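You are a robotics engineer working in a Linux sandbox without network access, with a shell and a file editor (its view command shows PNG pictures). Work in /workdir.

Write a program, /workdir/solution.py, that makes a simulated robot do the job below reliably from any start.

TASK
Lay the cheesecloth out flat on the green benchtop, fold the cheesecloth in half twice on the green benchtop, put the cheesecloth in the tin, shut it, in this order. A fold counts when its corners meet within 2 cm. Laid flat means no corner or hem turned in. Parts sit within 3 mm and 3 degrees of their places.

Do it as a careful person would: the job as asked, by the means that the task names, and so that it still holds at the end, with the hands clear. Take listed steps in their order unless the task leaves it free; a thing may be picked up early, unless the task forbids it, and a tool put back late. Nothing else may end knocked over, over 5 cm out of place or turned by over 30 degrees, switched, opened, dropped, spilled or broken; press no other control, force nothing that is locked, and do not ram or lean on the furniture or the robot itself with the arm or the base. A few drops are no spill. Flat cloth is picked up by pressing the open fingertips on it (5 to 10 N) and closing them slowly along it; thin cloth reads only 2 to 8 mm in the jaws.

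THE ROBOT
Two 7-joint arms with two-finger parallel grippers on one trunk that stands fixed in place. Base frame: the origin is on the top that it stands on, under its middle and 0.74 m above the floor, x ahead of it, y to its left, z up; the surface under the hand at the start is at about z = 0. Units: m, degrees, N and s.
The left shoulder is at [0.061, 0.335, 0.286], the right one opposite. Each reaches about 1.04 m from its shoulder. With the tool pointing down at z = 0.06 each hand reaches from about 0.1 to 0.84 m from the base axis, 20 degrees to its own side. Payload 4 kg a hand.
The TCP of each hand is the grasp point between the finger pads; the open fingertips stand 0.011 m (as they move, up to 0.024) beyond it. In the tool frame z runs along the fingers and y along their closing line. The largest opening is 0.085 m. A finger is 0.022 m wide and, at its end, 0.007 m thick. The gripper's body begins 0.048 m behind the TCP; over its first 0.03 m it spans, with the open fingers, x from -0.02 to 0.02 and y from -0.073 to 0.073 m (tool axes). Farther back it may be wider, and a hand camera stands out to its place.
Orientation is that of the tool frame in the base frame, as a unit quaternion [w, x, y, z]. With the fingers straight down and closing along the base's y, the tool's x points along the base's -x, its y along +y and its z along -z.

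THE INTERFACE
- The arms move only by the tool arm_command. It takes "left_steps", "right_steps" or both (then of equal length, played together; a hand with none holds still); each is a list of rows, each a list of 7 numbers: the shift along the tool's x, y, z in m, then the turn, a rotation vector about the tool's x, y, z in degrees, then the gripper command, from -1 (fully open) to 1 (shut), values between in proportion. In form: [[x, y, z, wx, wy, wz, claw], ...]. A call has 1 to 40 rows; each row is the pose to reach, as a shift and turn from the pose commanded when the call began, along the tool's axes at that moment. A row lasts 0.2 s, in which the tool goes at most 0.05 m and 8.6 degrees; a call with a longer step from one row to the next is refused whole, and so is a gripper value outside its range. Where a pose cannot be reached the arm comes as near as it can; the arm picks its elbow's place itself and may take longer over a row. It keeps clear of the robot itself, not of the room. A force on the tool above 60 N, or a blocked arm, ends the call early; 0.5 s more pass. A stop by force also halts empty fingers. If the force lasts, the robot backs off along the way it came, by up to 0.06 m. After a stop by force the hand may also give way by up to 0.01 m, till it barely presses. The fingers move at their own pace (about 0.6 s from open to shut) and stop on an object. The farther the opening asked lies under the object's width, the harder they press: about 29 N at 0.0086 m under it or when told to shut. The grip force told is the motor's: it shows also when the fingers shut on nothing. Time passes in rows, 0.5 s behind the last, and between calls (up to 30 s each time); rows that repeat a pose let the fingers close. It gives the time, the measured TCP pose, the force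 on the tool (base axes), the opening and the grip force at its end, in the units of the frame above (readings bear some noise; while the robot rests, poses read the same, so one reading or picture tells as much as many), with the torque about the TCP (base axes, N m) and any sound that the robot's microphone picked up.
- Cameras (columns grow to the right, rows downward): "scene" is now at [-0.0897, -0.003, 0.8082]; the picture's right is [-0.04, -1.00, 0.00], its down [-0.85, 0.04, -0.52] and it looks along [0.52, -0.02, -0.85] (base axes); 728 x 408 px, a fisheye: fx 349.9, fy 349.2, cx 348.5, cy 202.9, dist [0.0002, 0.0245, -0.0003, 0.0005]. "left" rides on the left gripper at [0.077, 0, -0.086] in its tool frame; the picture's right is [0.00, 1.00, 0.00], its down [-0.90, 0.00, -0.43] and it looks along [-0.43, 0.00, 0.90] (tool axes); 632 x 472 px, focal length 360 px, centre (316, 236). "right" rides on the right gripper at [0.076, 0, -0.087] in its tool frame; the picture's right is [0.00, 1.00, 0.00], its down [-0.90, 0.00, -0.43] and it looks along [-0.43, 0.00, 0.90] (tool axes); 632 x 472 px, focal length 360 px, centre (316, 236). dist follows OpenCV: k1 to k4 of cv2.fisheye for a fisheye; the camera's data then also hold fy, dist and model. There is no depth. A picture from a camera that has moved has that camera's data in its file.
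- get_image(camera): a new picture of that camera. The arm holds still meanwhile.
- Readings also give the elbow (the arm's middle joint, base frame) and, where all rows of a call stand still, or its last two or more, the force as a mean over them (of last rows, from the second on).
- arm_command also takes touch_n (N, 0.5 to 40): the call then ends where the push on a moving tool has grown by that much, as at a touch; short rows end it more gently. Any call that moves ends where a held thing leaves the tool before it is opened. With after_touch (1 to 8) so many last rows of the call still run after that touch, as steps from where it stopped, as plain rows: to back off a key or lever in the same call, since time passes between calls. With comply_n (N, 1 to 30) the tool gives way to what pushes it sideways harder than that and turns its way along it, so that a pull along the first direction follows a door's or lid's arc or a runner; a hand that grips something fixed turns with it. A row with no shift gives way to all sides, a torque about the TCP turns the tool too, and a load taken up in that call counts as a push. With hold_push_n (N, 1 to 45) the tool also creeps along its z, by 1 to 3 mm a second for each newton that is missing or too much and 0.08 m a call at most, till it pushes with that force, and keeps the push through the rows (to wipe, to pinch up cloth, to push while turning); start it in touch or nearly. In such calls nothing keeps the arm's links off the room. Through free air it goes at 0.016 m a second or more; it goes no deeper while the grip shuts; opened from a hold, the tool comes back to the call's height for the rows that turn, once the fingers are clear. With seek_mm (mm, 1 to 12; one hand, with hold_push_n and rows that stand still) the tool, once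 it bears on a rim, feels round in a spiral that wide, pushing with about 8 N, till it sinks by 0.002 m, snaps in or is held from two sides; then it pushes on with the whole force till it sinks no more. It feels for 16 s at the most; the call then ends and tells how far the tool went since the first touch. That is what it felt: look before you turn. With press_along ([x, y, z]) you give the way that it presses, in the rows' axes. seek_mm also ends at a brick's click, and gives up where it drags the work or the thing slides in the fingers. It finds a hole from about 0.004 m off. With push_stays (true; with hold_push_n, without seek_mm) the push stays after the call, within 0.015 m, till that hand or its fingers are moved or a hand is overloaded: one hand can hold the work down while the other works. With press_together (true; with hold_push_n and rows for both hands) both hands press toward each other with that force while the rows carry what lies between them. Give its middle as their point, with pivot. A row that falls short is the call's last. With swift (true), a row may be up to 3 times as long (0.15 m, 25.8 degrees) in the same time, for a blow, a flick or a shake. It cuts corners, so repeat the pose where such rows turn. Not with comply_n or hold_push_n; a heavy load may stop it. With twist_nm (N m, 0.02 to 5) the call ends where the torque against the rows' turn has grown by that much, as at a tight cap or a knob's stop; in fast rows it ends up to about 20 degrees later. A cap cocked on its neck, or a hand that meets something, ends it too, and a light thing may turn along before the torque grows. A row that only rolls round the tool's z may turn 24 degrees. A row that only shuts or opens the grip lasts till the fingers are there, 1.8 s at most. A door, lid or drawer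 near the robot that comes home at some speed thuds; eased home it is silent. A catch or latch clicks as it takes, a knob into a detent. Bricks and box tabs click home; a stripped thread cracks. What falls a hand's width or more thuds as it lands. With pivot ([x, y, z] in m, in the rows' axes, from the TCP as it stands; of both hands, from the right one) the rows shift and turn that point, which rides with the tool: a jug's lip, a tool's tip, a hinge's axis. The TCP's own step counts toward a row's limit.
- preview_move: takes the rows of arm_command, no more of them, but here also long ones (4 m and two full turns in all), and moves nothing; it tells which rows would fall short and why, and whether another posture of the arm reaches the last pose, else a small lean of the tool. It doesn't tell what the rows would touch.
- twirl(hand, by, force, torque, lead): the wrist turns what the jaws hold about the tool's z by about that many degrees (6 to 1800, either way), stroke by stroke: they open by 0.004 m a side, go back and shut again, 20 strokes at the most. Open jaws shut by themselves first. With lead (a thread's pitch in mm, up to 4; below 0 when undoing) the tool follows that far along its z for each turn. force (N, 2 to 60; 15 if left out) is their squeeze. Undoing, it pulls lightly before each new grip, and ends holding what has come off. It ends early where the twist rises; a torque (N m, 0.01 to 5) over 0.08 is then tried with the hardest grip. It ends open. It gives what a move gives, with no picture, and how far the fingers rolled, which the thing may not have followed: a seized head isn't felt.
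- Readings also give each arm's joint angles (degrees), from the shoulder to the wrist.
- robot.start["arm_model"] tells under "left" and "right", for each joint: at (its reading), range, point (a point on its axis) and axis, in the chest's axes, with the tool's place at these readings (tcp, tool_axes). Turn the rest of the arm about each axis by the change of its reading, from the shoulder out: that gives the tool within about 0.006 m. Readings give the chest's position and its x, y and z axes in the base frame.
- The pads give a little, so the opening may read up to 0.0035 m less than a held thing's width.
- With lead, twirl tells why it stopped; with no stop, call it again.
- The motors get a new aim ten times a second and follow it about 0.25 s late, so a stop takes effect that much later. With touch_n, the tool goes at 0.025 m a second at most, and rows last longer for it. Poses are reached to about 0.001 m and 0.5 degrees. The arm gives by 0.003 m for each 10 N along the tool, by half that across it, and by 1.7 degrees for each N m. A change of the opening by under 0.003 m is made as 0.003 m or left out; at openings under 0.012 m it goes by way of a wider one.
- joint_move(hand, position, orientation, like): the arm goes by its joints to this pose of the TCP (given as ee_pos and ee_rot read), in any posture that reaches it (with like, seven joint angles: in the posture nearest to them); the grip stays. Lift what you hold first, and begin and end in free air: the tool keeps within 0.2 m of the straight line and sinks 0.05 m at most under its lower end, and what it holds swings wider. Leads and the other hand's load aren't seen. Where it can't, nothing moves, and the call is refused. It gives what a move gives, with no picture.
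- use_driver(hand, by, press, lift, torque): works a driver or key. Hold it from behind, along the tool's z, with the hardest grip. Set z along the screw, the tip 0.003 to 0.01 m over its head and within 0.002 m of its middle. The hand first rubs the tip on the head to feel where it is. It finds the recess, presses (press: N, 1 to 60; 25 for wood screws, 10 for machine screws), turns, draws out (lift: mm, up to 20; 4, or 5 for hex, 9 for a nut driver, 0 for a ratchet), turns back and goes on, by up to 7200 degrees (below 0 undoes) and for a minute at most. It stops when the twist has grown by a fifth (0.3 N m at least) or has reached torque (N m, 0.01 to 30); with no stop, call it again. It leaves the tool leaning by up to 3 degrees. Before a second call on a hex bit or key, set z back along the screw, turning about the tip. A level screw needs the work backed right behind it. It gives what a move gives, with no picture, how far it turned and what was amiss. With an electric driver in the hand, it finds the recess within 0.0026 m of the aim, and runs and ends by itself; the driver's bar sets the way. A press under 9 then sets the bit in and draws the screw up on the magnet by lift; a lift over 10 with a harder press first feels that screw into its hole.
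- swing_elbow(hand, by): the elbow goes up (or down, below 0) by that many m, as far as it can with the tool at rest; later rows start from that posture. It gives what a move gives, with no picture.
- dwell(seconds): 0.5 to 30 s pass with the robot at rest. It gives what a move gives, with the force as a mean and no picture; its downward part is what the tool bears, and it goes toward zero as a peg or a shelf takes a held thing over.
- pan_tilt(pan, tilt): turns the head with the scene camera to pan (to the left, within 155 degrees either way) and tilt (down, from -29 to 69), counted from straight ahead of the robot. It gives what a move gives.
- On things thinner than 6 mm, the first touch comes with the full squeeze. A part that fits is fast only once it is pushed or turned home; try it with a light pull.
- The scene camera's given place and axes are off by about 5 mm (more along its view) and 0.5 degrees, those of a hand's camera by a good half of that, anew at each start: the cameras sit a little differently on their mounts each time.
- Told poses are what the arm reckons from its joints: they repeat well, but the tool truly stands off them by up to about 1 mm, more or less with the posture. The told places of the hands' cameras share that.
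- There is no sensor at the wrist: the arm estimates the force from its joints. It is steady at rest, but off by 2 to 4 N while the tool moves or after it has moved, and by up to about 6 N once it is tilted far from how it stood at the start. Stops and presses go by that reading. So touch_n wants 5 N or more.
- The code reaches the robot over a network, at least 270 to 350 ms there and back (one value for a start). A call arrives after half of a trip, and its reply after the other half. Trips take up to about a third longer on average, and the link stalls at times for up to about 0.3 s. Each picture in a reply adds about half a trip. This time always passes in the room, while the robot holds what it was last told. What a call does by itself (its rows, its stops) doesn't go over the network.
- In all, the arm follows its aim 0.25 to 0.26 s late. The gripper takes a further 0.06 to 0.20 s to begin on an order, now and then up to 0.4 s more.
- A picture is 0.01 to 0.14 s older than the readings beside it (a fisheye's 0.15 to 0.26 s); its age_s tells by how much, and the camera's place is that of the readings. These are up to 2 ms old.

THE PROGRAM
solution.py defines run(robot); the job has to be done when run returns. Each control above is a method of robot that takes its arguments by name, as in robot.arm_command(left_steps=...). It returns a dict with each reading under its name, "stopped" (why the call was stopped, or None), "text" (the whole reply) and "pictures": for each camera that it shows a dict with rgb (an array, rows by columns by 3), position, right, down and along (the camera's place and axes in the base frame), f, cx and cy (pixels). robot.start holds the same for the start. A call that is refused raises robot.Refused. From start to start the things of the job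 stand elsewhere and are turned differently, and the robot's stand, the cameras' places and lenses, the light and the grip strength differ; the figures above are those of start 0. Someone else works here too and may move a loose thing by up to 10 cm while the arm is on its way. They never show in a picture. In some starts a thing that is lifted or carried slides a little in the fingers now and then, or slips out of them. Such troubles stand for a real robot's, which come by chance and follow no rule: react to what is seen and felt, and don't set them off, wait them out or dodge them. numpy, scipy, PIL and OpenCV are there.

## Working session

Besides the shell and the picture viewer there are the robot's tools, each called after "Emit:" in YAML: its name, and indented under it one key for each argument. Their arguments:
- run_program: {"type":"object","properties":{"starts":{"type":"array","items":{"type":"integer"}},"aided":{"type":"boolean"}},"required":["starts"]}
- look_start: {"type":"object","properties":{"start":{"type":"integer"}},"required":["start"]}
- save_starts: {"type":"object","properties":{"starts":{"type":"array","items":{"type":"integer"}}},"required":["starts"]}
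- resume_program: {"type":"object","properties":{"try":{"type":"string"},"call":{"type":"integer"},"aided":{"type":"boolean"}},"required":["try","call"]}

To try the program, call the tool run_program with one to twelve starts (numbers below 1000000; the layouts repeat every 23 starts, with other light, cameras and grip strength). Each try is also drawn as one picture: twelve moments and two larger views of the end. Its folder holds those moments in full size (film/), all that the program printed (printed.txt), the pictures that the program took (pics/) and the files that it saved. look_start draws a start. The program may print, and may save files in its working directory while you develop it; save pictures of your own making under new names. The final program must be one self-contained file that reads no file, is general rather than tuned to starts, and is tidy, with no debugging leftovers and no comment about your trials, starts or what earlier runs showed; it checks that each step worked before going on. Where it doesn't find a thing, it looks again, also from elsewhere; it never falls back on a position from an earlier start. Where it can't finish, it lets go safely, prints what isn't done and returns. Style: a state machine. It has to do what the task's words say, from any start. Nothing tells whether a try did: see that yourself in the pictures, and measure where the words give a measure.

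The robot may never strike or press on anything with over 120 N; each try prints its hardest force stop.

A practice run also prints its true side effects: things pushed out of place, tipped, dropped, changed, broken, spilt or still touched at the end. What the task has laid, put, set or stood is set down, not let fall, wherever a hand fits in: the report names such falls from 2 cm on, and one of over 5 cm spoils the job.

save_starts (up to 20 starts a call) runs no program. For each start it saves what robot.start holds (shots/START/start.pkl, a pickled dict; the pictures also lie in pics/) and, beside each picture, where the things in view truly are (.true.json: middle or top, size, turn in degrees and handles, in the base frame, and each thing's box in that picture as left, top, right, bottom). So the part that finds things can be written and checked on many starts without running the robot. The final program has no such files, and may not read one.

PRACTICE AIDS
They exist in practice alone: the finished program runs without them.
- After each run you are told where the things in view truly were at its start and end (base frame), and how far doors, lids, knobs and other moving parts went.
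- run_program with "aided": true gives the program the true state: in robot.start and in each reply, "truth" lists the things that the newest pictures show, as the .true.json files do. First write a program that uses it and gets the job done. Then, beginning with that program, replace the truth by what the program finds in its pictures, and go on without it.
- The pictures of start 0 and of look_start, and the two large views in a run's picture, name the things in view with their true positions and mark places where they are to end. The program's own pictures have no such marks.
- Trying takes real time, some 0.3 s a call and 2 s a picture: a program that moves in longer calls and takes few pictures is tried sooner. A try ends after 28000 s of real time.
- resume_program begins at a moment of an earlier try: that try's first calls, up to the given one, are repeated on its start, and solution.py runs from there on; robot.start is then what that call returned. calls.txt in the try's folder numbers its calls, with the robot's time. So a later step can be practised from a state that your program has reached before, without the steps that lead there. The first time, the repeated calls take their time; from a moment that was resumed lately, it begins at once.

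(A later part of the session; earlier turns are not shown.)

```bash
        if len(self.folds) == 2 and self.cloth.area > 0.8 * CLOTH ** 2 / 4:
            self.done = 4
            return self.bring_lid
        return self.take_out

    def take_out(self):
        """The cloth lies in the tin, but not folded: back onto the benchtop with it."""
        self.folds, self.done, self.best_area = [], 0, 0.0
        hand, tin = self.eyes.hand, self.eyes.tin
        anchor = tin.centre + (self.cloth.centre - tin.centre) * min(1.0, 0.06 / length(self.cloth.centre - tin.centre))
        self.expected = self.place.centre, self.place.yaw
        self.pull_out(hand, min(pinches_at(hand, anchor, tin.yaw, top_only=True), key=lambda pinch: pinch.cost))
        return self.inspect

    def bring_lid(self):
        """Get the lid onto the benchtop within reach of the hand at the tin."""
        eyes = self.eyes
        on_tin = clearance(eyes.lid.outline(), eyes.tin.outline()) < 0.005
        if not on_tin and lid_grip(eyes.hand, eyes.lid, self.seat())[0] < 0.6 + 0.05 * self.visits["bring_lid"]:
            return self.shut
        move = lid_move(eyes, [], eyes.hand)
        if move is None:
            raise Stuck("the lid is out of reach")
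        self.move_lid(*move, [])
        return self.check_tin if on_tin else self.bring_lid

    def shut(self):
        """Measure the tin and the lid with the same camera, and lower the one into the other."""
        eyes, hand = self.eyes, self.eyes.hand
        eyes.tin, _ = eyes.measure(eyes.tin, False, hand)
        eyes.lid, _ = eyes.measure(eyes.lid, True, hand)
        if lid_grip(hand, eyes.lid, self.seat())[0] > 1.5:
            return self.bring_lid
        self.carry_lid(hand, self.seat(), TIN_RIM + 0.01)
        return self.check_lid

    def check_lid(self):
        """See whether the lid sits level, low and square in the tin."""
        eyes, seat = self.eyes, self.seat()
        lid = eyes.lid = eyes.measure(eyes.lid, True, eyes.hand)[0]
        if (length(lid.centre - seat.centre) > 0.008 or abs(wrap(lid.yaw - seat.yaw, 90)) > 3
                or lid.z > seat.z + 0.0035 or lid.tilt() > 1.2):
            raise Setback("the lid does not sit in the tin")
        self.done = 5
        return self.finish

    def finish(self):
        with suppress(Setback):
            self.arms.travel({hand: rest_pose(hand) for hand in HANDS})
        print("Done: the cloth is folded twice and lies in the shut tin.")

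    # ------------------------------------------------------------ handling the cloth

    def look_at_cloth(self):
        """The cloth as a hand camera sees it from above, or None where it is not on the benchtop."""
        eyes, cloth = self.eyes, None
        for attempt in range(4):
            if self.expected is None:
                cloth = eyes.search_cloth()
                if cloth is None:
                    return None
                self.expected = cloth.centre, self.place.yaw
            centre, yaw = self.expected
            height = (0.6, 0.5, 0.42)[len(self.folds)] if attempt == 0 else 0.62
            view = eyes.look_down(centre, height, yaw, 180.0)
            if eyes.boxes_moved(view):
                raise Lost("the tin or the lid has moved")
            cloth = eyes.cloth_in(view, centre, 0.36, 0.001)
            if cloth and (cloth.whole or attempt >= 2):
                return cloth
            if cloth:
                a, b, c, _ = bounding_rectangle(cloth.outline)
                self.expected = (a + c) / 2, heading(min(b - a, c - b, key=length))
            else:
                self.expected = None
        return cloth

    def approach(self, poses):
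        """Bring these hands over their poses, and the other one out of the way."""
        idle = {hand: rest_pose(hand) for hand in HANDS if hand not in poses}
        self.arms.travel({**idle, **{hand: pose.but(z=0.065) for hand, pose in poses.items()}})

    def pinch(self, pinches):
        """Press the open fingers on the cloth, close them along it, and make sure that they hold it."""
        arms = self.arms
        self.approach({hand: pinch.pose for hand, pinch in pinches.items()})
        arms.move({hand: pinch.pose.but(z=0.006) for hand, pinch in pinches.items()}, touch=14)
        if max(arms.pose[hand].z for hand in pinches) > 0.035:
            raise Setback("the fingers met something above the cloth")
        push = 5 if any(pinch.top_only for pinch in pinches.values()) else 14
        arms.send([arms.all(pinches)] * 4, hold_push_n=push)
        arms.send([{hand: arms.pose[hand].shifted((pinch.anchor - pinch.pose.xy) * share, gap=pinch.pose.gap * (1 - share))
                    for hand, pinch in pinches.items()} for share in (0.25, 0.5, 0.75, 1.0, 1.0)], hold_push_n=push)
        arms.lift(pinches, 0.02)
        if min(map(arms.opening, pinches)) < EMPTY:
            raise Setback("the fingers closed on nothing")

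    def carry(self, *legs):
        """Move with a load, which must stay in the fingers."""
        hands = {hand for leg in legs for hand in leg.poses}
        if not self.arms.move(*legs, watch=True) or min(map(self.arms.opening, hands)) < EMPTY:
            raise Setback("the load slipped out of the fingers")

    def release(self, hands, sweep, height=0.04):
        """Open the fingers and tip the pleat that they held outward."""
        opened = self.arms.all(hands, gap=0.03)
        swept = {hand: pose.shifted(sweep) for hand, pose in opened.items()}
        self.arms.move(Leg(opened, rows=2), Leg(swept, 0.008), {hand: pose.but(z=height) for hand, pose in swept.items()})

    def put_down(self, hands, outward, bite, sweep, reach):
        """Let go of a hem that reaches outward from the fingers by the bite, and iron it."""
        strokes = {}
        for hand in hands:
            pose = self.arms.pose[hand]
            options = strokes_at(hand, pose.xy + (bite + 0.2 * sweep) * outward, heading(outward), reach)
            stroke = min(options, key=lambda option: abs(option.pose.yaw - pose.yaw))
            if reach and abs(stroke.pose.yaw - pose.yaw) < 45 and stroke.cost < 1 and fingers_fit(stroke, self.eyes):
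                strokes[hand] = stroke
        self.release(hands, sweep * outward)
        if strokes:
            self.stroke(strokes)

    def stroke(self, strokes):
        """Press the shut fingers on the cloth and open them so that only the outer one moves."""
        arms = self.arms
        shut = {hand: stroke.pose.but(xy=stroke.anchor, gap=0.0) for hand, stroke in strokes.items()}
        arms.move(Leg({hand: pose.but(z=0.04) for hand, pose in shut.items()}, rows=3),
                  Leg({hand: pose.but(z=0.007) for hand, pose in shut.items()}, 0.015))
        arms.send([arms.all(strokes)] * 4, hold_push_n=8)
        arms.send([{hand: arms.pose[hand].shifted((stroke.pose.xy - stroke.anchor) * share, gap=stroke.pose.gap * share,
                                                  z=arms.pose[hand].z - retreat(stroke.pose.gap * share))
                    for hand, stroke in strokes.items()} for share in (*np.linspace(0.125, 1, 8), 1.0)], hold_push_n=8)
        arms.lift(strokes, 0.04)

    def lay(self, yaws):
        """Hang the cloth up, draw it taut between the hands, and lay it down away from the robot."""
        arms, place = self.arms, self.place

        def poses(span, stage):
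            return {hand: place.holding(hand, span, yaws[hand], stage)[1] for hand in HANDS}

        def held_span():
            return length(arms.pose["left"].xy - arms.pose["right"].xy)

        top = place.stages()[0]
        room = min(clearance(place.outline(), box.outline()) for box in (self.eyes.tin, self.eyes.lid))
        widest = next((span for span in np.arange(min(WIDEST_HOLD, CLOTH + 2 * room - 0.06), CLOTH, -0.02)
                       if all(place.holding(hand, span, yaws[hand], top)[0] < 0.8 for hand in HANDS)), CLOTH)
        hang = poses(np.clip(held_span() - 0.008, NARROWEST_HOLD, widest), top)
        self.carry(Leg({hand: between(arms.pose[hand], hang[hand], 0.15).but(z=0.13) for hand in HANDS}, 0.025),
                   Leg(hang, 0.03))
        span = widest if arms.move(Leg(poses(widest, top), 0.004), touch=6) else held_span() - 0.006
        a_hem = span < CLOTH - 0.005
        self.carry(*(Leg(poses(span, stage), 0.025 if stage[0] else 0.01)
                     for stage in place.stages(HEM_DROP if a_hem else DIAGONAL_DROP)))
        self.last_held = None if a_hem else np.array([arms.pose[hand].xy for hand in HANDS])
        self.put_down(HANDS, direction(place.yaw), BITE, LAY_SWEEP, LAY_REACH if a_hem else 0)

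    def single_pinch(self):
        """A hand and a good tip for it alone, or else the middle of the cloth."""
        options = [(pinch.cost - tip.merit + 0.2 * self.dice.standard_normal(), hand, pinch) for tip in self.cloth.tips()
                   for hand in HANDS for pinch in tip_pinches(hand, tip, 0, self.stalls % 2 == 1)]
        options += [(pinch.cost + 2, hand, pinch) for hand in HANDS for inward in (0, 90)
                    for pinch in pinches_at(hand, self.cloth.centre, inward, top_only=True)]
        options = [option for option in options if option[2].cost < 1.2 and fingers_fit(option[2], self.eyes)]
        if not options:
            raise Stuck("the cloth is out of reach")
        return min(options, key=lambda option: option[0])[1:]

    def pull_out(self, hand, pinch):
        """Hang the cloth up by one point and trail it slantwise over the workplace."""
        self.pinch({hand: pinch})
        middle = easiest_yaw(hand, self.place.centre)
        yaw = float(np.clip(pinch.pose.yaw, middle - 90, middle + 90))
        path = [eased(hand, Pose(self.place.point(ahead, SIDE[hand] * left), z, yaw, 0.0), z < 0.1)[1]
                for ahead, left, z in ((-0.13, -0.15, 0.40), (0.0, 0.0, 0.2), (0.1, 0.13, 0.04), (0.12, 0.15, 0.008))]
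        self.carry(Leg({hand: eased(hand, self.arms.pose[hand].but(z=0.3, lean=(0.0, 0.0)), False)[1]}, 0.03),
                   Leg({hand: path[0]}, 0.03, arc=True), *(Leg({hand: pose}, 0.025) for pose in path[1:]))
        self.release([hand], 0.02 * direction(self.place.yaw))

    def fold_option(self, side, spots, bite):
        """The fold that carries that side of the cloth over to the opposite one."""
        lifted, targets = self.corners[[side, (side + 1) % 4]], self.corners[[(side + 3) % 4, (side + 2) % 4]]
        return Fold(*fold_grips(lifted, targets, spots, bite, self.eyes), bite, targets,
                    across=unit(targets.mean(axis=0) - lifted.mean(axis=0)),
                    centre=0.25 * lifted.mean(axis=0) + 0.75 * targets.mean(axis=0))

    def fold(self, options, height, rest):
        """Carry the pinched hem over in a low arc, and let it go at the height of the layers under it."""
        fold = min(options, key=lambda option: option.cost)
        if fold.cost == math.inf:
            self.folds, self.done = [], 0
            return self.spread
        self.pinch(fold.pinches)
        self.folds.append(fold.across)
        self.expected, self.ironings = (fold.centre, heading(fold.across)), 0
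        self.last_held, self.held_a_hem = fold.targets, len(self.folds) == 1
        start = self.arms.all(fold.pinches)
        self.carry(*(Leg({hand: between(start[hand], fold.goals[hand], share).but(z=z) for hand in start}, step)
                     for share, z, step in ((0.03, 0.02, 0.01), (0.2, 0.7 * height, 0.02), (0.5, height, 0.02),
                                            (0.8, 0.6 * height, 0.02), (0.97, rest + 0.014, 0.02), (1.0, rest, 0.007))))
        self.put_down(fold.pinches, fold.across, fold.bite, FOLD_SWEEP, FOLD_REACH)
        return self.inspect

    # ------------------------------------------------------------ handling the lid

    def seat(self):
        """The lid as it lies in the shut tin."""
        return replace(self.eyes.tin, size=LID, z=TIN_RIM + LID_PLATE - LID_PLUG, slope=(0.0, 0.0))

    def move_lid(self, hand, spot, obstacles):
        """Put the lid on a free spot, carrying it no higher than the things on the way demand."""
        eyes = self.eyes
        eyes.lid, _ = eyes.measure(eyes.lid, True, hand)
        _, start, end = lid_grip(hand, eyes.lid, spot)
        way = [between(start, end, share, SHOULDER[hand][:2]) for share in np.linspace(0, 1, 15)]
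        free = all(clearance(square(pose.xy, eyes.lid.yaw + pose.yaw - start.yaw, LID), other) > 0.005
                   for pose in way for other in (eyes.tin.outline(), *obstacles))
        self.carry_lid(hand, spot, 0.015 if free else 0.075)

    def carry_lid(self, hand, goal, height):
        """Take the lid by its knob, carry it with its underside at that height, and set it down at the goal."""
        arms, eyes = self.arms, self.eyes
        _, start, end = lid_grip(hand, eyes.lid, goal)
        arms.travel({hand: start.but(z=start.z + 0.042)})
        if not arms.move({hand: start}, touch=14):
            raise Setback("the fingers met something at the knob")
        arms.move(Leg({hand: start.but(gap=KNOB + 0.01)}), Leg({hand: start.but(gap=0.0)}, rows=2))
        if abs(arms.opening(hand) - KNOB) > 0.004:
            raise Setback("the knob is not between the fingers")
        start, end = start.but(gap=0.0), end.but(gap=0.0)
        above = max(end.z - goal.z + LID_PLATE + height, start.z + 0.012)
        try:
            self.carry(Leg({hand: start.but(z=above)}, 0.015), Leg({hand: end.but(z=above)}, 0.025, arc=True),
                       Leg({hand: end.but(z=min(above, end.z + 0.014))}, 0.015, rows=3))
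        except Setback:
            eyes.lid = replace(eyes.lid, centre=arms.pose[hand].xy, yaw=eyes.lid.yaw + arms.pose[hand].yaw - start.yaw)
            raise
        eyes.lid = goal
        arms.move(Leg({hand: end.but(z=end.z - 0.001)}, 0.003), touch=20)
        self.open_and_rise([hand], 0.075, 0.1)

    # ------------------------------------------------------------ letting go

    def open_and_rise(self, hands, gap, by):
        self.arms.move(Leg(self.arms.all(hands, gap=gap), rows=2), within=1.0)
        self.arms.lift(hands, by)

    def let_go(self):
        """Lower whatever the hands hold until it rests, open them and lift them clear."""
        arms = self.arms
        try:
            for hand in HANDS:
                if arms.gap[hand] == 0 and arms.opening(hand) > EMPTY and arms.pose[hand].z > 0.015:
                    arms.move({hand: arms.pose[hand].but(z=min(arms.pose[hand].z, 0.12))}, within=1.0)
                    arms.move({hand: arms.pose[hand].but(z=0.012)}, touch=14, within=1.0)
            for hand in HANDS:
                if arms.pose[hand].z < 0.13 or arms.gap[hand] == 0:
                    self.open_and_rise([hand], max(arms.gap[hand], arms.opening(hand) + 0.03), max(0.0, 0.13 - arms.pose[hand].z))
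        except (Setback, self.robot.Refused) as trouble:
            print(f"letting go: {trouble}")


OLD_LAYING, LAY_SWEEP, LAY_REACH = False, 0.02, 0.062
FOLD_SIDE, FOLD_OFF, FOLD_SWEEP, FOLD_REACH = 0.015, 0.0, 0.02, 0.062
STOW_SIGN, STOW_BITE, STOW_TURN, STOW_SWEEP = 1, 0.05, 180, 0.02


def run(robot):
    Job(robot).run()
E
python3 - <<'E'
p='/workdir/src/3_plan.py'; s=open(p).read()
s=s.replace('''def fold_grips(''','''@dataclass
class Fold:
    """A way to fold: the pinches, the poses where they let go, and where the cloth will then lie."""
    cost: float
    pinches: dict
    goals: dict
    bite: float
    targets: np.ndarray
    across: np.ndarray
    centre: np.ndarray


def fold_grips(''')
open(p,'w').write(s)
p='/workdir/src/2_see.py'; s=open(p).read()
a=s.index('    def shaped(self'); b=s.index('    def creases(self')
s=s[:a]+'''    def shaped(self, long_side, short_side):
        """The corners if the silhouette is a rectangle, but for turned corners, with sides in these ranges."""
        if not self.whole or self.area < 0.9 * long_side[0] * short_side[0]:
            return None
        try:
            corners = self.corners()
        except np.linalg.LinAlgError:
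            return None
        lengths = np.array([length(b - a) for a, b in sides(corners)])
        lengths = lengths if lengths[::2].sum() > lengths[1::2].sum() else np.roll(lengths, 1)
        sized = all(low < side < high for side, (low, high) in zip(lengths, (long_side, short_side) * 2))
        skew = abs(length(corners[0] - corners[2]) - length(corners[1] - corners[3]))
        return corners if sized and skew < 0.03 and self.blunting(corners).max() < 0.045 else None

    def flaws(self, corners):
        """Where the outline falls short of the rectangle: points on the rectangle, with the outward heading."""
        found = [(corner, heading(unit(corner - corners[k - 1]) + unit(corner - corners[(k + 1) % 4])))
                 for k, corner in enumerate(corners) if self.blunting(corners)[k] > 0.012]
        for a, b in sides(corners):
            hem = np.linspace(a + 0.04 * unit(b - a), b - 0.04 * unit(b - a), 30)
            missing = self.blunting(hem)
            if missing.max() > 0.011:
                found.append((hem[missing.argmax()], heading(b - a) - 90))
        return found

'''+s[b:]
s=s.replace('''        """How much of each corner is missing."""
        return np.array([np.linalg.norm(self.outline - corner, axis=1).min() for corner in corners])''','''        """How far each of these corners lies from the outline."""
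        return np.array([np.linalg.norm(self.outline - corner, axis=1).min() for corner in corners])''')
s=s.replace('''                return fitted, view
''','''                lies_flat = is_lid and abs(fitted.z - LID_PLATE) < 0.005 and fitted.tilt() < 1.5
                return replace(fitted, z=LID_PLATE, slope=(0.0, 0.0)) if lies_flat else fitted, view
''')
s=s.replace('''            if tin and lid:
                self.tin, self.lid = replace(tin, z=TIN_RIM), lid
''','''            if lid and self.tin and clearance(lid.outline(), self.tin.outline()) < 0:
                tin = self.tin
            if tin and lid:
                self.tin, self.lid = replace(tin, z=TIN_RIM), lid
''')
open(p,'w').write(s)
p='/workdir/dev/t5.py'; s=open(p).read()
s=s.replace("lid_grip(eye,e.lid,e.tin.centre,e.tin.yaw)","lid_grip(eye,e.lid,replace(e.tin,z=0.048))")
open(p,'w').write(s)
E
time python3 dev/t5.py 0 2 3 5 7 8 10 13 14 21
```

```text
0 0 [ 0.42 -0.08] 0.0 0.43 [0.   0.43 0.   0.   0.22 0.   0.   0.   0.  ] edge 0.050 tin 0.062 right left 2.05 right 6.4
2 0 [ 0.3 -0. ] 0.0 0.37 [0.28 0.28 0.   0.26 0.26 0.91 0.   0.   0.  ] edge 0.050 tin 0.228 left left 0.0 None 7.2
3 0 [0.36 0.06] -45.0 0.4 [0.   0.   0.   0.   0.06 0.   0.   0.   0.  ] edge 0.043 tin 0.086 left left 0.0 None 7.4
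5 0 [ 0.37 -0.06] 0.0 0.43 [0.24 0.44 0.09 0.   0.3  0.22 0.   0.   0.  ] edge 0.039 tin 0.053 right left 1.42 right 9.5
7 0 [ 0.34 -0.04] 0.0 0.4 [0.09 0.24 0.1  0.08 0.3  0.47 0.   0.   0.  ] edge 0.033 tin 0.045 right left 1.1 right 10.7
8 0 [0.34 0.06] -45.0 0.4 [0.07 0.   0.   0.   0.17 0.   0.   0.   0.  ] edge 0.051 tin 0.069 left left 0.01 None 10.1
10 0 [0.36 0.04] -45.0 0.43 [0.08 0.   0.06 0.   0.15 0.   0.   0.   0.  ] edge 0.048 tin 0.123 left left 0.0 None 9.9
13 0 [0.42 0.1 ] 0.0 0.4 [0.35 0.   0.   0.3  0.   0.22 0.   0.   0.  ] edge 0.033 tin 0.056 left right 2.02 left 14.2
14 0 [ 0.43 -0.06] 0.0 0.43 [0.   0.22 0.   0.   0.15 0.   0.   0.   0.  ] edge 0.039 tin 0.073 None left 1.81 right 4.5
21 0 [ 0.4  -0.06] 0.0 0.43 [0.   0.34 0.05 0.   0.22 0.11 0.   0.   0.  ] edge 0.048 tin 0.060 right left 1.71 right 10.8
real	1m55.034s
user	1m43.149s
sys	0m0.678s
```

View /tmp/m.png

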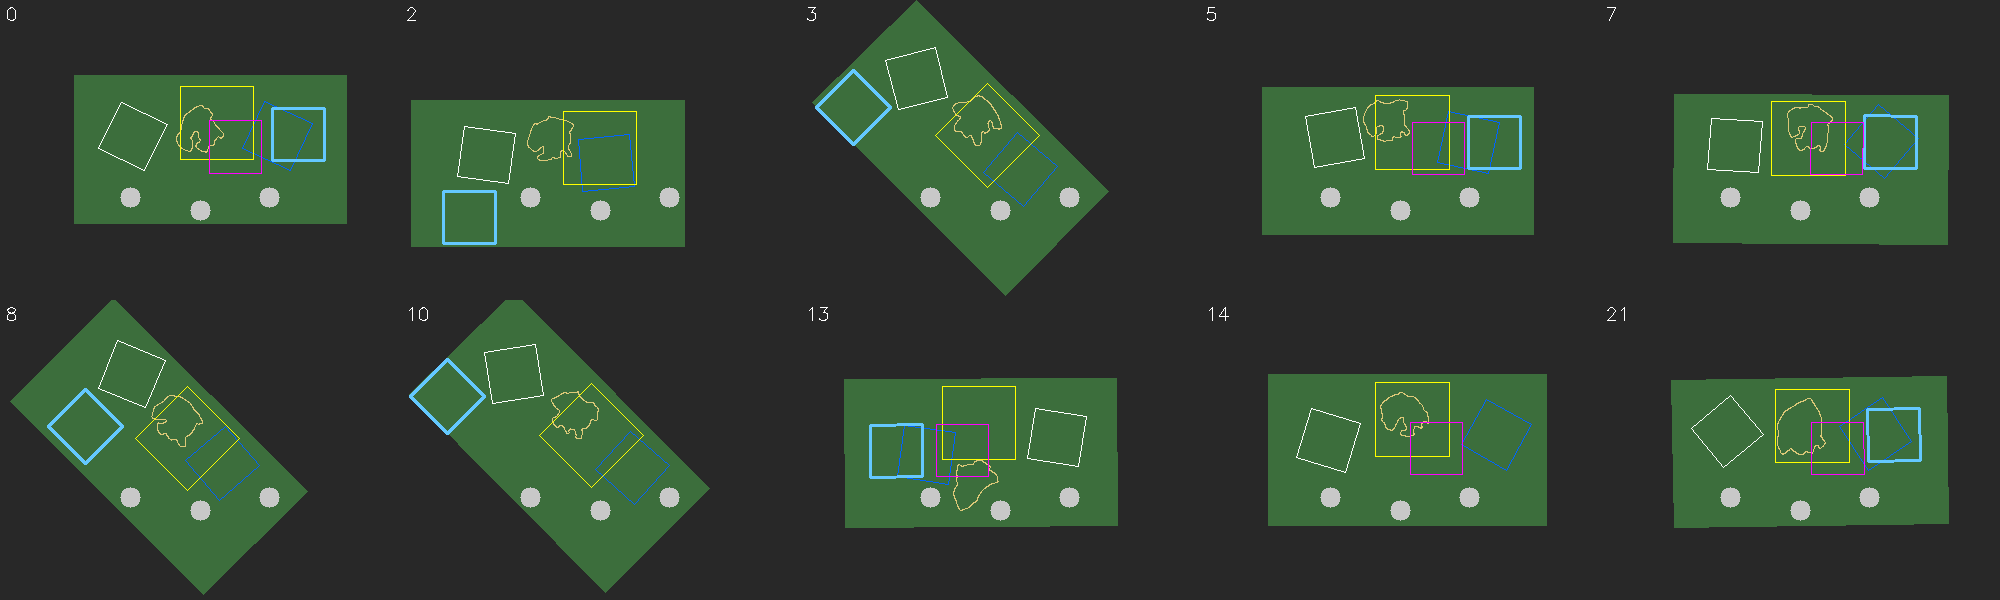

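```bash
cd /workdir; ls; ls src dev; wc -l src/* dev/*.py; cat dev/build.sh; cat dev/variant.py
```

```text
__pycache__
dev
pics
runs
shots
solution.py
src
start0
dev:
9_dev.py
a6.py
build.sh
cam.py
crop.py
e1.py
e10.py
e11.py
e12.py
e13.py
e14.py
e15.py
e2.py
e3.py
e4.py
e5.py
e6.py
e7.py
e8.py
e9.py
mont.py
off.py
seq.py
spr.py
sum.py
t1.py
t2.py
t3.py
t4.py
t5.py
variant.py
x1.py
xlib.py
ylib.py

src:
1_base.py
2_see.py
3_plan.py
4_job.py
   417 src/1_base.py
   480 src/2_see.py
   279 src/3_plan.py
   461 src/4_job.py
    97 dev/9_dev.py
    12 dev/a6.py
    13 dev/cam.py
     7 dev/crop.py
    14 dev/e1.py
    54 dev/e10.py
    18 dev/e11.py
    54 dev/e12.py
    58 dev/e13.py
    17 dev/e14.py
    26 dev/e15.py
    19 dev/e2.py
    28 dev/e3.py
    29 dev/e4.py
    13 dev/e5.py
    30 dev/e6.py
     5 dev/e7.py
     5 dev/e8.py
    18 dev/e9.py
    14 dev/mont.py
     6 dev/off.py
    11 dev/seq.py
    27 dev/spr.py
    18 dev/sum.py
    11 dev/t1.py
    18 dev/t2.py
    12 dev/t3.py
     8 dev/t4.py
    31 dev/t5.py
    17 dev/variant.py
    40 dev/x1.py
    62 dev/xlib.py
   208 dev/ylib.py
  2637 total
#!/bin/bash
cd /workdir; if [ "$1" = final ]; then cat src/[1-4]_*.py > solution.py; else cat src/[1-4]_*.py dev/9_dev.py > solution.py; fi; python3 -m py_compile solution.py && wc -l solution.py
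def experiment(robot):
    job = setup(robot, "036_start19"); arms = job.arms
    job.folds = [0]; job.expected = np.array([0.32, -0.01]), 0.0
    global LIGHT_PUSH
    for n, (LIGHT_PUSH, depth, bite) in enumerate([(3, 0.05, 0.031), (5, 0.05, 0.031), (7, 0.05, 0.031), (10, 0.05, 0.031), (4, 0.08, 0.031), (7, 0.08, 0.031), (4, 0.06, 0.02), (7, 0.06, 0.02)]):
        if n % 2 == 0: job.cloth = job.look_at_cloth(); q = job.cloth.corners()
        h = HANDS[n % 2]
        corner = max(q, key=lambda p: p @ [-1, SIDE[h]]); inward = -45 * SIDE[h] if n not in (2, 3) else 0
        p = min(pinches_at(h, corner + depth * direction(-45 * SIDE[h]), inward, bite, True), key=lambda p: p.cost)
        try:
            job.pinch({h: p}); z = arms.pose[h].z
            arms.move({h: arms.pose[h].but(z=0.06)}); robot.get_image(camera="scene")
            say("TRIAL", LIGHT_PUSH, depth, bite, arms.opening(h), [c for c in cloth_truth()["own_corners"] if c[1] * SIDE[h] > 0])
            arms.move({h: arms.pose[h].but(z=0.008)})
            job.release({h: -0.03 * direction(inward)})
        except Setback as e: say("TRIAL", LIGHT_PUSH, depth, bite, e); job.let_go()
    job.look_at_cloth()
```

```bash
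cd /workdir; cat src/1_base.py
```

```text
"""Lay the cheesecloth flat, fold it in half twice, put it in the tin and shut the tin.

The job is a state machine (class Job). Every state looks, acts, looks again and names the
next state from what it saw. Lengths are in metres and angles in degrees, in the base frame.
"""
import itertools
import math
import re
from collections import Counter
from contextlib import suppress
from dataclasses import dataclass, replace

import cv2
import numpy as np
from scipy.optimize import least_squares
from scipy.spatial.transform import Rotation

# The things
CLOTH = 0.35
TIN, TIN_RIM, TIN_FLOOR = 0.244, 0.045, 0.004
LID, LID_PLATE, LID_PLUG = 0.248, 0.011, 0.008
KNOB = 0.036

# The robot
HANDS = ("left", "right")
SIDE = {"left": 1.0, "right": -1.0}
SHOULDER = {hand: np.array([0.06, 0.33 * SIDE[hand], 0.286]) for hand in HANDS}
UPPER_ARM, FOREARM, HAND_LENGTH = 0.421, 0.314, 0.333
FINGERTIP = 0.024
WIDE = 0.085
CAMERA_MOUNT = np.array([0.077, 0.0, -0.086])
CAMERA_LEAN = 12.5
FINGER_ROW = 0.595
# Balls that cover a hand (tool axes, from the fingertips) and the fixed posts: x, y, z, radius
HAND_BALLS = np.array([[0, 0.04, -0.08, 0.03], [0, -0.04, -0.08, 0.03], [0, 0, -0.14, 0.045],
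                       [0.08, 0, -0.115, 0.03], [0, 0, -0.23, 0.05], [0, 0, -0.33, 0.055]])
POST_BALLS = np.array([[-0.11 * z, 0, z, 0.06] for z in np.arange(0, 0.7, 0.04)]
                      + [[*SHOULDER[hand][:2], z, 0.055] for hand in HANDS for z in np.arange(0, 0.33, 0.04)])


class Setback(Exception):
    """A step did not go as planned; the job looks again and carries on."""


class Lost(Setback):
    """A thing is not where it was last seen."""


class Stuck(Exception):
    """The job cannot be finished."""


# ---------------------------------------------------------------- plane geometry

def length(v):
    return float(np.linalg.norm(v))


def unit(v):
    return np.asarray(v, float) / (length(v) + 1e-12)


def heading(v):
    return math.degrees(math.atan2(v[1], v[0]))


def direction(angle):
    return np.array([math.cos(math.radians(angle)), math.sin(math.radians(angle))])


def leftward(v):
    return np.array([-v[1], v[0]])


def wrap(angle, period=360.0):
    return (angle + period / 2) % period - period / 2


def ramp(value, good, bad):
    """0 at or beyond the good value, 1 at the bad one, and more past it."""
    return max(0.0, (value - good) / (bad - good))


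def square(centre, yaw, size):
    return np.array([centre + direction(yaw + 45 + 90 * k) * size / math.sqrt(2) for k in range(4)])


def sides(polygon):
    return zip(polygon, np.roll(polygon, -1, axis=0))


def depth_inside(polygon, points):
    """How far the points lie inside a convex anticlockwise polygon; below 0 outside it."""
    return np.min([(np.asarray(points) - a) @ leftward(unit(b - a)) for a, b in sides(polygon)], axis=0)


def clearance(first, second):
    """The gap between two convex anticlockwise polygons; below 0 where they overlap."""
    return max(-((other - a) @ leftward(unit(b - a))).max()
               for one, other in ((first, second), (second, first)) for a, b in sides(one))


def anticlockwise(polygon):
    polygon = np.asarray(polygon, float)
    return polygon if cv2.contourArea(polygon.astype(np.float32), True) > 0 else polygon[::-1]


def bounding_rectangle(points):
    return anticlockwise(cv2.boxPoints(cv2.minAreaRect((np.asarray(points) * 1000).astype(np.float32))) / 1000)


@dataclass
class Box:
    """The tin or the lid: a square, with the height and the slope of its top."""
    centre: np.ndarray
    yaw: float
    size: float
    z: float
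    slope: tuple = (0.0, 0.0)

    def outline(self, margin=0.0):
        return square(self.centre, self.yaw, self.size + 2 * margin)

    def tilt(self):
        return math.degrees(math.atan(length(self.slope)))


# ---------------------------------------------------------------- poses and reach

@dataclass
class Pose:
    """Where the shut fingertips are, how the hand is turned, and how wide it is open.

    The fingers close across yaw and the camera looks toward it. The wrist leans toward
    the lean vector, by its length in degrees.
    """
    xy: np.ndarray
    z: float
    yaw: float
    gap: float
    lean: tuple = (0.0, 0.0)

    def but(self, **changes):
        return replace(self, **changes)

    def shifted(self, by, **changes):
        return replace(self, xy=self.xy + by, **changes)

    def axes(self):
        cos, sin = direction(self.yaw)
        tip_over = cv2.Rodrigues(np.radians([-self.lean[1], self.lean[0], 0.0]))[0]
        return tip_over @ np.array([[-cos, -sin, 0], [-sin, cos, 0], [0, 0, -1]])

    def tip(self):
        return np.array([*self.xy, self.z])

    def tcp(self):
        return self.tip() - FINGERTIP * self.axes()[:, 2]

    def wrist(self):
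        return self.tip() - HAND_LENGTH * self.axes()[:, 2]

    def balls(self):
        return np.column_stack([self.tip() + HAND_BALLS[:, :3] @ self.axes().T, HAND_BALLS[:, 3]])


def retreat(gap):
    """How far the fingertips draw back as they open."""
    return 0.013 * (gap / WIDE) ** 2.3


def between(start, end, share, pivot=None):
    """The pose at that share of the way: on a line, or on an arc round the pivot."""
    def mix(a, b):
        return np.asarray(a, float) * (1 - share) + np.asarray(b, float) * share
    xy = mix(start.xy, end.xy)
    if pivot is not None:
        a, b = start.xy - pivot, end.xy - pivot
        xy = pivot + mix(length(a), length(b)) * direction(mix(heading(a), heading(b)))
    return Pose(xy, float(mix(start.z, end.z)), float(mix(start.yaw, end.yaw)), end.gap, mix(start.lean, end.lean))


def easiest_yaw(hand, xy):
    """The yaw that puts the last joint in the middle of its range."""
    return heading(xy - SHOULDER[hand][:2]) - 180


def yaw_choices(hand, xy, yaw, period):
    """All yaws within the last joint's range that equal this one up to the period."""
    middle = easiest_yaw(hand, xy)
    first = middle - 170 + (yaw - middle + 170) % period
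    return list(np.arange(first, middle + 170, period))


def elbow_of(hand, wrist):
    """Where the elbow is when it stands as high as it can."""
    reach = wrist - SHOULDER[hand]
    span, radius = length(reach), length(reach[:2])
    cos = (UPPER_ARM ** 2 + span ** 2 - FOREARM ** 2) / (2 * UPPER_ARM * span)
    pitch = math.atan2(reach[2], radius) + math.acos(max(-1.0, min(1.0, cos)))
    return SHOULDER[hand] + UPPER_ARM * np.array([*(unit(reach[:2]) * math.cos(pitch)), math.sin(pitch)])


def angle_between(first, second):
    return math.degrees(math.acos(np.clip(unit(first) @ unit(second), -1, 1)))


def plain_posture(hand, pose):
    """The joint angles for a pose with the elbow up and the arm in one upright plane."""
    wrist = pose.wrist()
    elbow, out = elbow_of(hand, wrist), unit(wrist[:2] - SHOULDER[hand][:2])
    upper = elbow - SHOULDER[hand]
    return [-SIDE[hand] * heading(out), heading((upper[2], upper[:2] @ out)), 0.0, angle_between(upper, wrist - elbow),
            0.0, angle_between(wrist - elbow, pose.tip() - wrist), SIDE[hand] * float(easiest_yaw(hand, wrist[:2]) - pose.yaw)]


def limb_balls(*joints):
    return np.array([[*point, 0.05] for a, b in zip(joints, joints[1:]) for point in np.linspace(a, b, 10)])


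def ball_gap(first, second):
    apart = np.linalg.norm(first[:, None, :3] - second[None, :, :3], axis=2)
    return float((apart - first[:, None, 3] - second[None, :, 3]).min())


def strain(hand, pose):
    """How hard a pose is for the arm: 0 is easy, and over 1 is out of reach."""
    wrist = pose.wrist()
    reach = wrist - SHOULDER[hand]
    bend = angle_between(wrist - elbow_of(hand, wrist), pose.tip() - wrist)
    roll = abs(pose.yaw - easiest_yaw(hand, wrist[:2]))
    return max(ramp(length(reach), 0.275, 0.25), ramp(length(reach), 0.68, 0.725), ramp(length(reach[:2]), 0.22, 0.12),
               ramp(bend, 104, 115), ramp(roll, 135, 166), ramp(ball_gap(pose.balls(), POST_BALLS), 0.055, 0.02))


def crowding(poses):
    """How near the two arms come to each other: 0 is well apart, and over 1 too near."""
    arms = [np.vstack([pose.balls(), limb_balls(SHOULDER[hand], elbow_of(hand, pose.wrist()), pose.wrist())])
            for hand, pose in poses.items()]
    return ramp(ball_gap(*arms), 0.08, 0.035) if len(arms) == 2 else 0.0


def eased(hand, pose, level_fingers=True):
    """The pose, leaned as far as helps the arm, and its cost. Level fingers keep equal height."""
    best = strain(hand, pose), pose
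    way = direction(pose.yaw) if level_fingers else unit(pose.xy - SHOULDER[hand][:2])
    for angle in (5, -5, 10, -10, 15, -15, 20, -20):
        if best[0] <= abs(angle) * 0.015:
            break
        leaned = pose.but(lean=np.add(pose.lean, way * angle))
        cost = strain(hand, leaned) + abs(angle) * 0.015
        if cost < best[0]:
            best = cost, leaned
    return best


def easiest(hand, pose, period, level_fingers=True):
    """The eased pose with the best of the yaws that equal this one up to the period, and its cost."""
    return min((eased(hand, pose.but(yaw=yaw), level_fingers) for yaw in yaw_choices(hand, pose.xy, pose.yaw, period)),
               key=lambda option: option[0])


def viewpoint(hand, target, height, yaw=0.0, period=30.0):
    """The easiest pose from which the hand's camera looks straight down on the target, and its cost."""
    options = []
    for choice, lower in itertools.product(yaw_choices(hand, target, yaw, period), (0.0, 0.05, 0.1)):
        pose = Pose(np.zeros(2), 0.0, choice, WIDE, direction(choice) * CAMERA_LEAN)
        camera = pose.tcp() + pose.axes() @ CAMERA_MOUNT
        pose = pose.but(xy=target - camera[:2], z=height - lower - camera[2])
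        options.append((strain(hand, pose) + 6 * lower + abs(choice - easiest_yaw(hand, target)) / 1000, pose))
    return min(options, key=lambda option: option[0])


def rest_pose(hand, swing=25):
    """Out of the way: swung to its own side by that angle."""
    xy = SHOULDER[hand][:2] + 0.38 * direction(swing * SIDE[hand])
    return Pose(xy, 0.22, easiest_yaw(hand, xy) - 0.6 * swing * SIDE[hand], WIDE)


# ---------------------------------------------------------------- motion

@dataclass
class Leg:
    """One stretch of a move: where the hands go, how far a row takes them, and its fewest rows."""
    poses: dict
    step: float = 0.04
    rows: int = 1
    arc: bool = False


class Arms:
    """Moves the hands and keeps their newest readings."""

    def __init__(self, robot):
        self.robot = robot
        self.gap = {hand: WIDE for hand in HANDS}
        self.take(robot.start)

    def take(self, reading):
        self.reading = reading
        self.pose = {hand: self.measured(hand) for hand in HANDS}

    def frame(self, hand):
        w, x, y, z = self.reading[hand + "_ee_rot"]
        return np.array(self.reading[hand + "_ee_pos"]), Rotation.from_quat([x, y, z, w]).as_matrix()

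    def measured(self, hand):
        tcp, axes = self.frame(hand)
        tip = tcp + FINGERTIP * axes[:, 2]
        lean = unit(-axes[:2, 2]) * math.degrees(math.acos(min(1.0, -axes[2, 2])))
        upright = cv2.Rodrigues(np.radians([lean[1], -lean[0], 0.0]))[0] @ axes
        expected = easiest_yaw(hand, tip[:2]) - SIDE[hand] * self.reading[hand + "_joint angles"][6]
        yaw = expected + wrap(heading(-upright[:2, 0]) - expected)
        return Pose(tip[:2], tip[2], yaw, self.gap[hand], lean)

    def opening(self, hand):
        return self.reading[hand + "_opening"]

    def balls(self, hand):
        pose = self.pose[hand]
        return np.vstack([pose.balls(), limb_balls(SHOULDER[hand], self.reading[hand + "_elbow"], pose.wrist())])

    def all(self, hands=HANDS, **changes):
        return {hand: self.pose[hand].but(**changes) for hand in hands}

    def send(self, path, **options):
        """Play up to 40 rows of poses in one call; returns why it stopped, if it did."""
        steps = {}
        for hand in path[0]:
            tcp, axes = self.frame(hand)
            steps[hand + "_steps"] = [
                [*map(float, axes.T @ (row[hand].tcp() - tcp)),
                 *map(float, Rotation.from_matrix(axes.T @ row[hand].axes()).as_rotvec(degrees=True)),
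                 1 - 2 * min(row[hand].gap, WIDE) / WIDE] for row in path]
        reading = self.robot.arm_command(**steps, **options)
        last = re.search(r"row (\d+)", reading["stopped"] or "")
        done = min(int(last.group(1)), len(path)) if last else len(path)
        self.gap.update({hand: pose.gap for hand, pose in path[done - 1].items()})
        self.take(reading)
        return done, reading["stopped"]

    def rows(self, legs):
        """The legs cut into rows, each with the number of its leg."""
        now = {hand: self.pose[hand] for leg in legs for hand in leg.poses}
        path = []
        for number, leg in enumerate(legs):
            goal = {**now, **leg.poses}
            pivot = {hand: SHOULDER[hand][:2] if leg.arc else None for hand in now}
            count = leg.rows
            for hand in leg.poses:
                way = [between(now[hand], goal[hand], k / 6, pivot[hand]).tcp() for k in range(7)]
                turn = abs(goal[hand].yaw - now[hand].yaw) + length(np.subtract(goal[hand].lean, now[hand].lean))
                far = 6 * np.linalg.norm(np.diff(way, axis=0), axis=1).max()
                count = max(count, math.ceil(far / leg.step - 0.05), math.ceil(turn / 8))
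            path += [(number, {hand: between(now[hand], goal[hand], k / count, pivot[hand]) for hand in now})
                     for k in range(1, count + 1)]
            now = goal
        return path

    def move(self, *legs, touch=None, watch=False, within=0.02):
        """Follow the legs. Returns False where a touch, or with watch a lost load, ended it early."""
        legs = [leg if isinstance(leg, Leg) else Leg(leg) for leg in legs]
        goal = {hand: pose for leg in legs for hand, pose in leg.poses.items()}
        path, hitches = self.rows(legs), 0
        while path:
            done, stopped = self.send([row for _, row in path[:40]], **({"touch_n": touch} if touch else {}))
            lost = bool(stopped) and "left the tool" in stopped
            if stopped and (watch if lost else touch):
                return False
            hitches += bool(stopped)
            if hitches > 3 or (stopped and not lost):
                raise Setback("a move was stopped: " + stopped)
            number, row = path[done - 1]
            path = path[done:]
            if stopped or (path and any(length(row[hand].tip() - self.pose[hand].tip()) > 0.004 for hand in row)):
                hitches += not stopped
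                legs = legs[path[0][0] if path else number:]
                path = self.rows(legs)
        for hand, pose in goal.items():
            if not self.reached(hand, pose, within):
                raise Setback(f"the {hand} hand fell short of its pose")
        return True

    def reached(self, hand, pose, within=0.02):
        return length(pose.tip() - self.pose[hand].tip()) < within and abs(pose.yaw - self.pose[hand].yaw) < 10

    def twisted(self, hand):
        """Whether the arm has strayed from its plain posture, where joints run into their stops."""
        plain = plain_posture(hand, self.pose[hand])
        return abs(self.reading[hand + "_joint angles"][0] - plain[0]) > 30

    def go_by_joints(self, hand, pose):
        x, y, z, w = map(float, Rotation.from_matrix(pose.axes()).as_quat())
        self.take(self.robot.joint_move(hand=hand, position=list(map(float, pose.tcp())), orientation=[w, x, y, z],
                                        like=plain_posture(hand, pose)))

    def travel(self, poses, height=0.13):
        """Go up, across and down to these poses. An arm that is twisted or held up goes by its joints."""
        up = {hand: self.pose[hand].but(z=max(self.pose[hand].z, height)) for hand in poses}
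        over = {hand: pose.but(z=max(pose.z, height)) for hand, pose in poses.items()}
        direct = {hand: pose for hand, pose in over.items() if not self.twisted(hand)}
        if not all(self.reached(hand, pose, 0.005) for hand, pose in over.items()):
            with suppress(Setback):
                self.move(up, Leg({**up, **direct}, step=0.045, arc=True))
        for hand in list(poses) * 2:
            if self.twisted(hand) or not self.reached(hand, over[hand]):
                with suppress(self.robot.Refused):
                    self.go_by_joints(hand, over[hand])
        for hand, pose in over.items():
            if not self.reached(hand, pose, 0.05):
                raise Setback(f"the {hand} arm found no way to its pose")
        if any(pose.z < height or pose.gap != self.gap[hand] for hand, pose in poses.items()):
            self.move(Leg(poses, rows=2), within=0.05)

    def lift(self, hands, by):
        """Straight up; this also takes the give of a press out of the arms."""
        self.move({hand: self.pose[hand].but(z=self.pose[hand].z + by) for hand in hands}, within=1.0)
```

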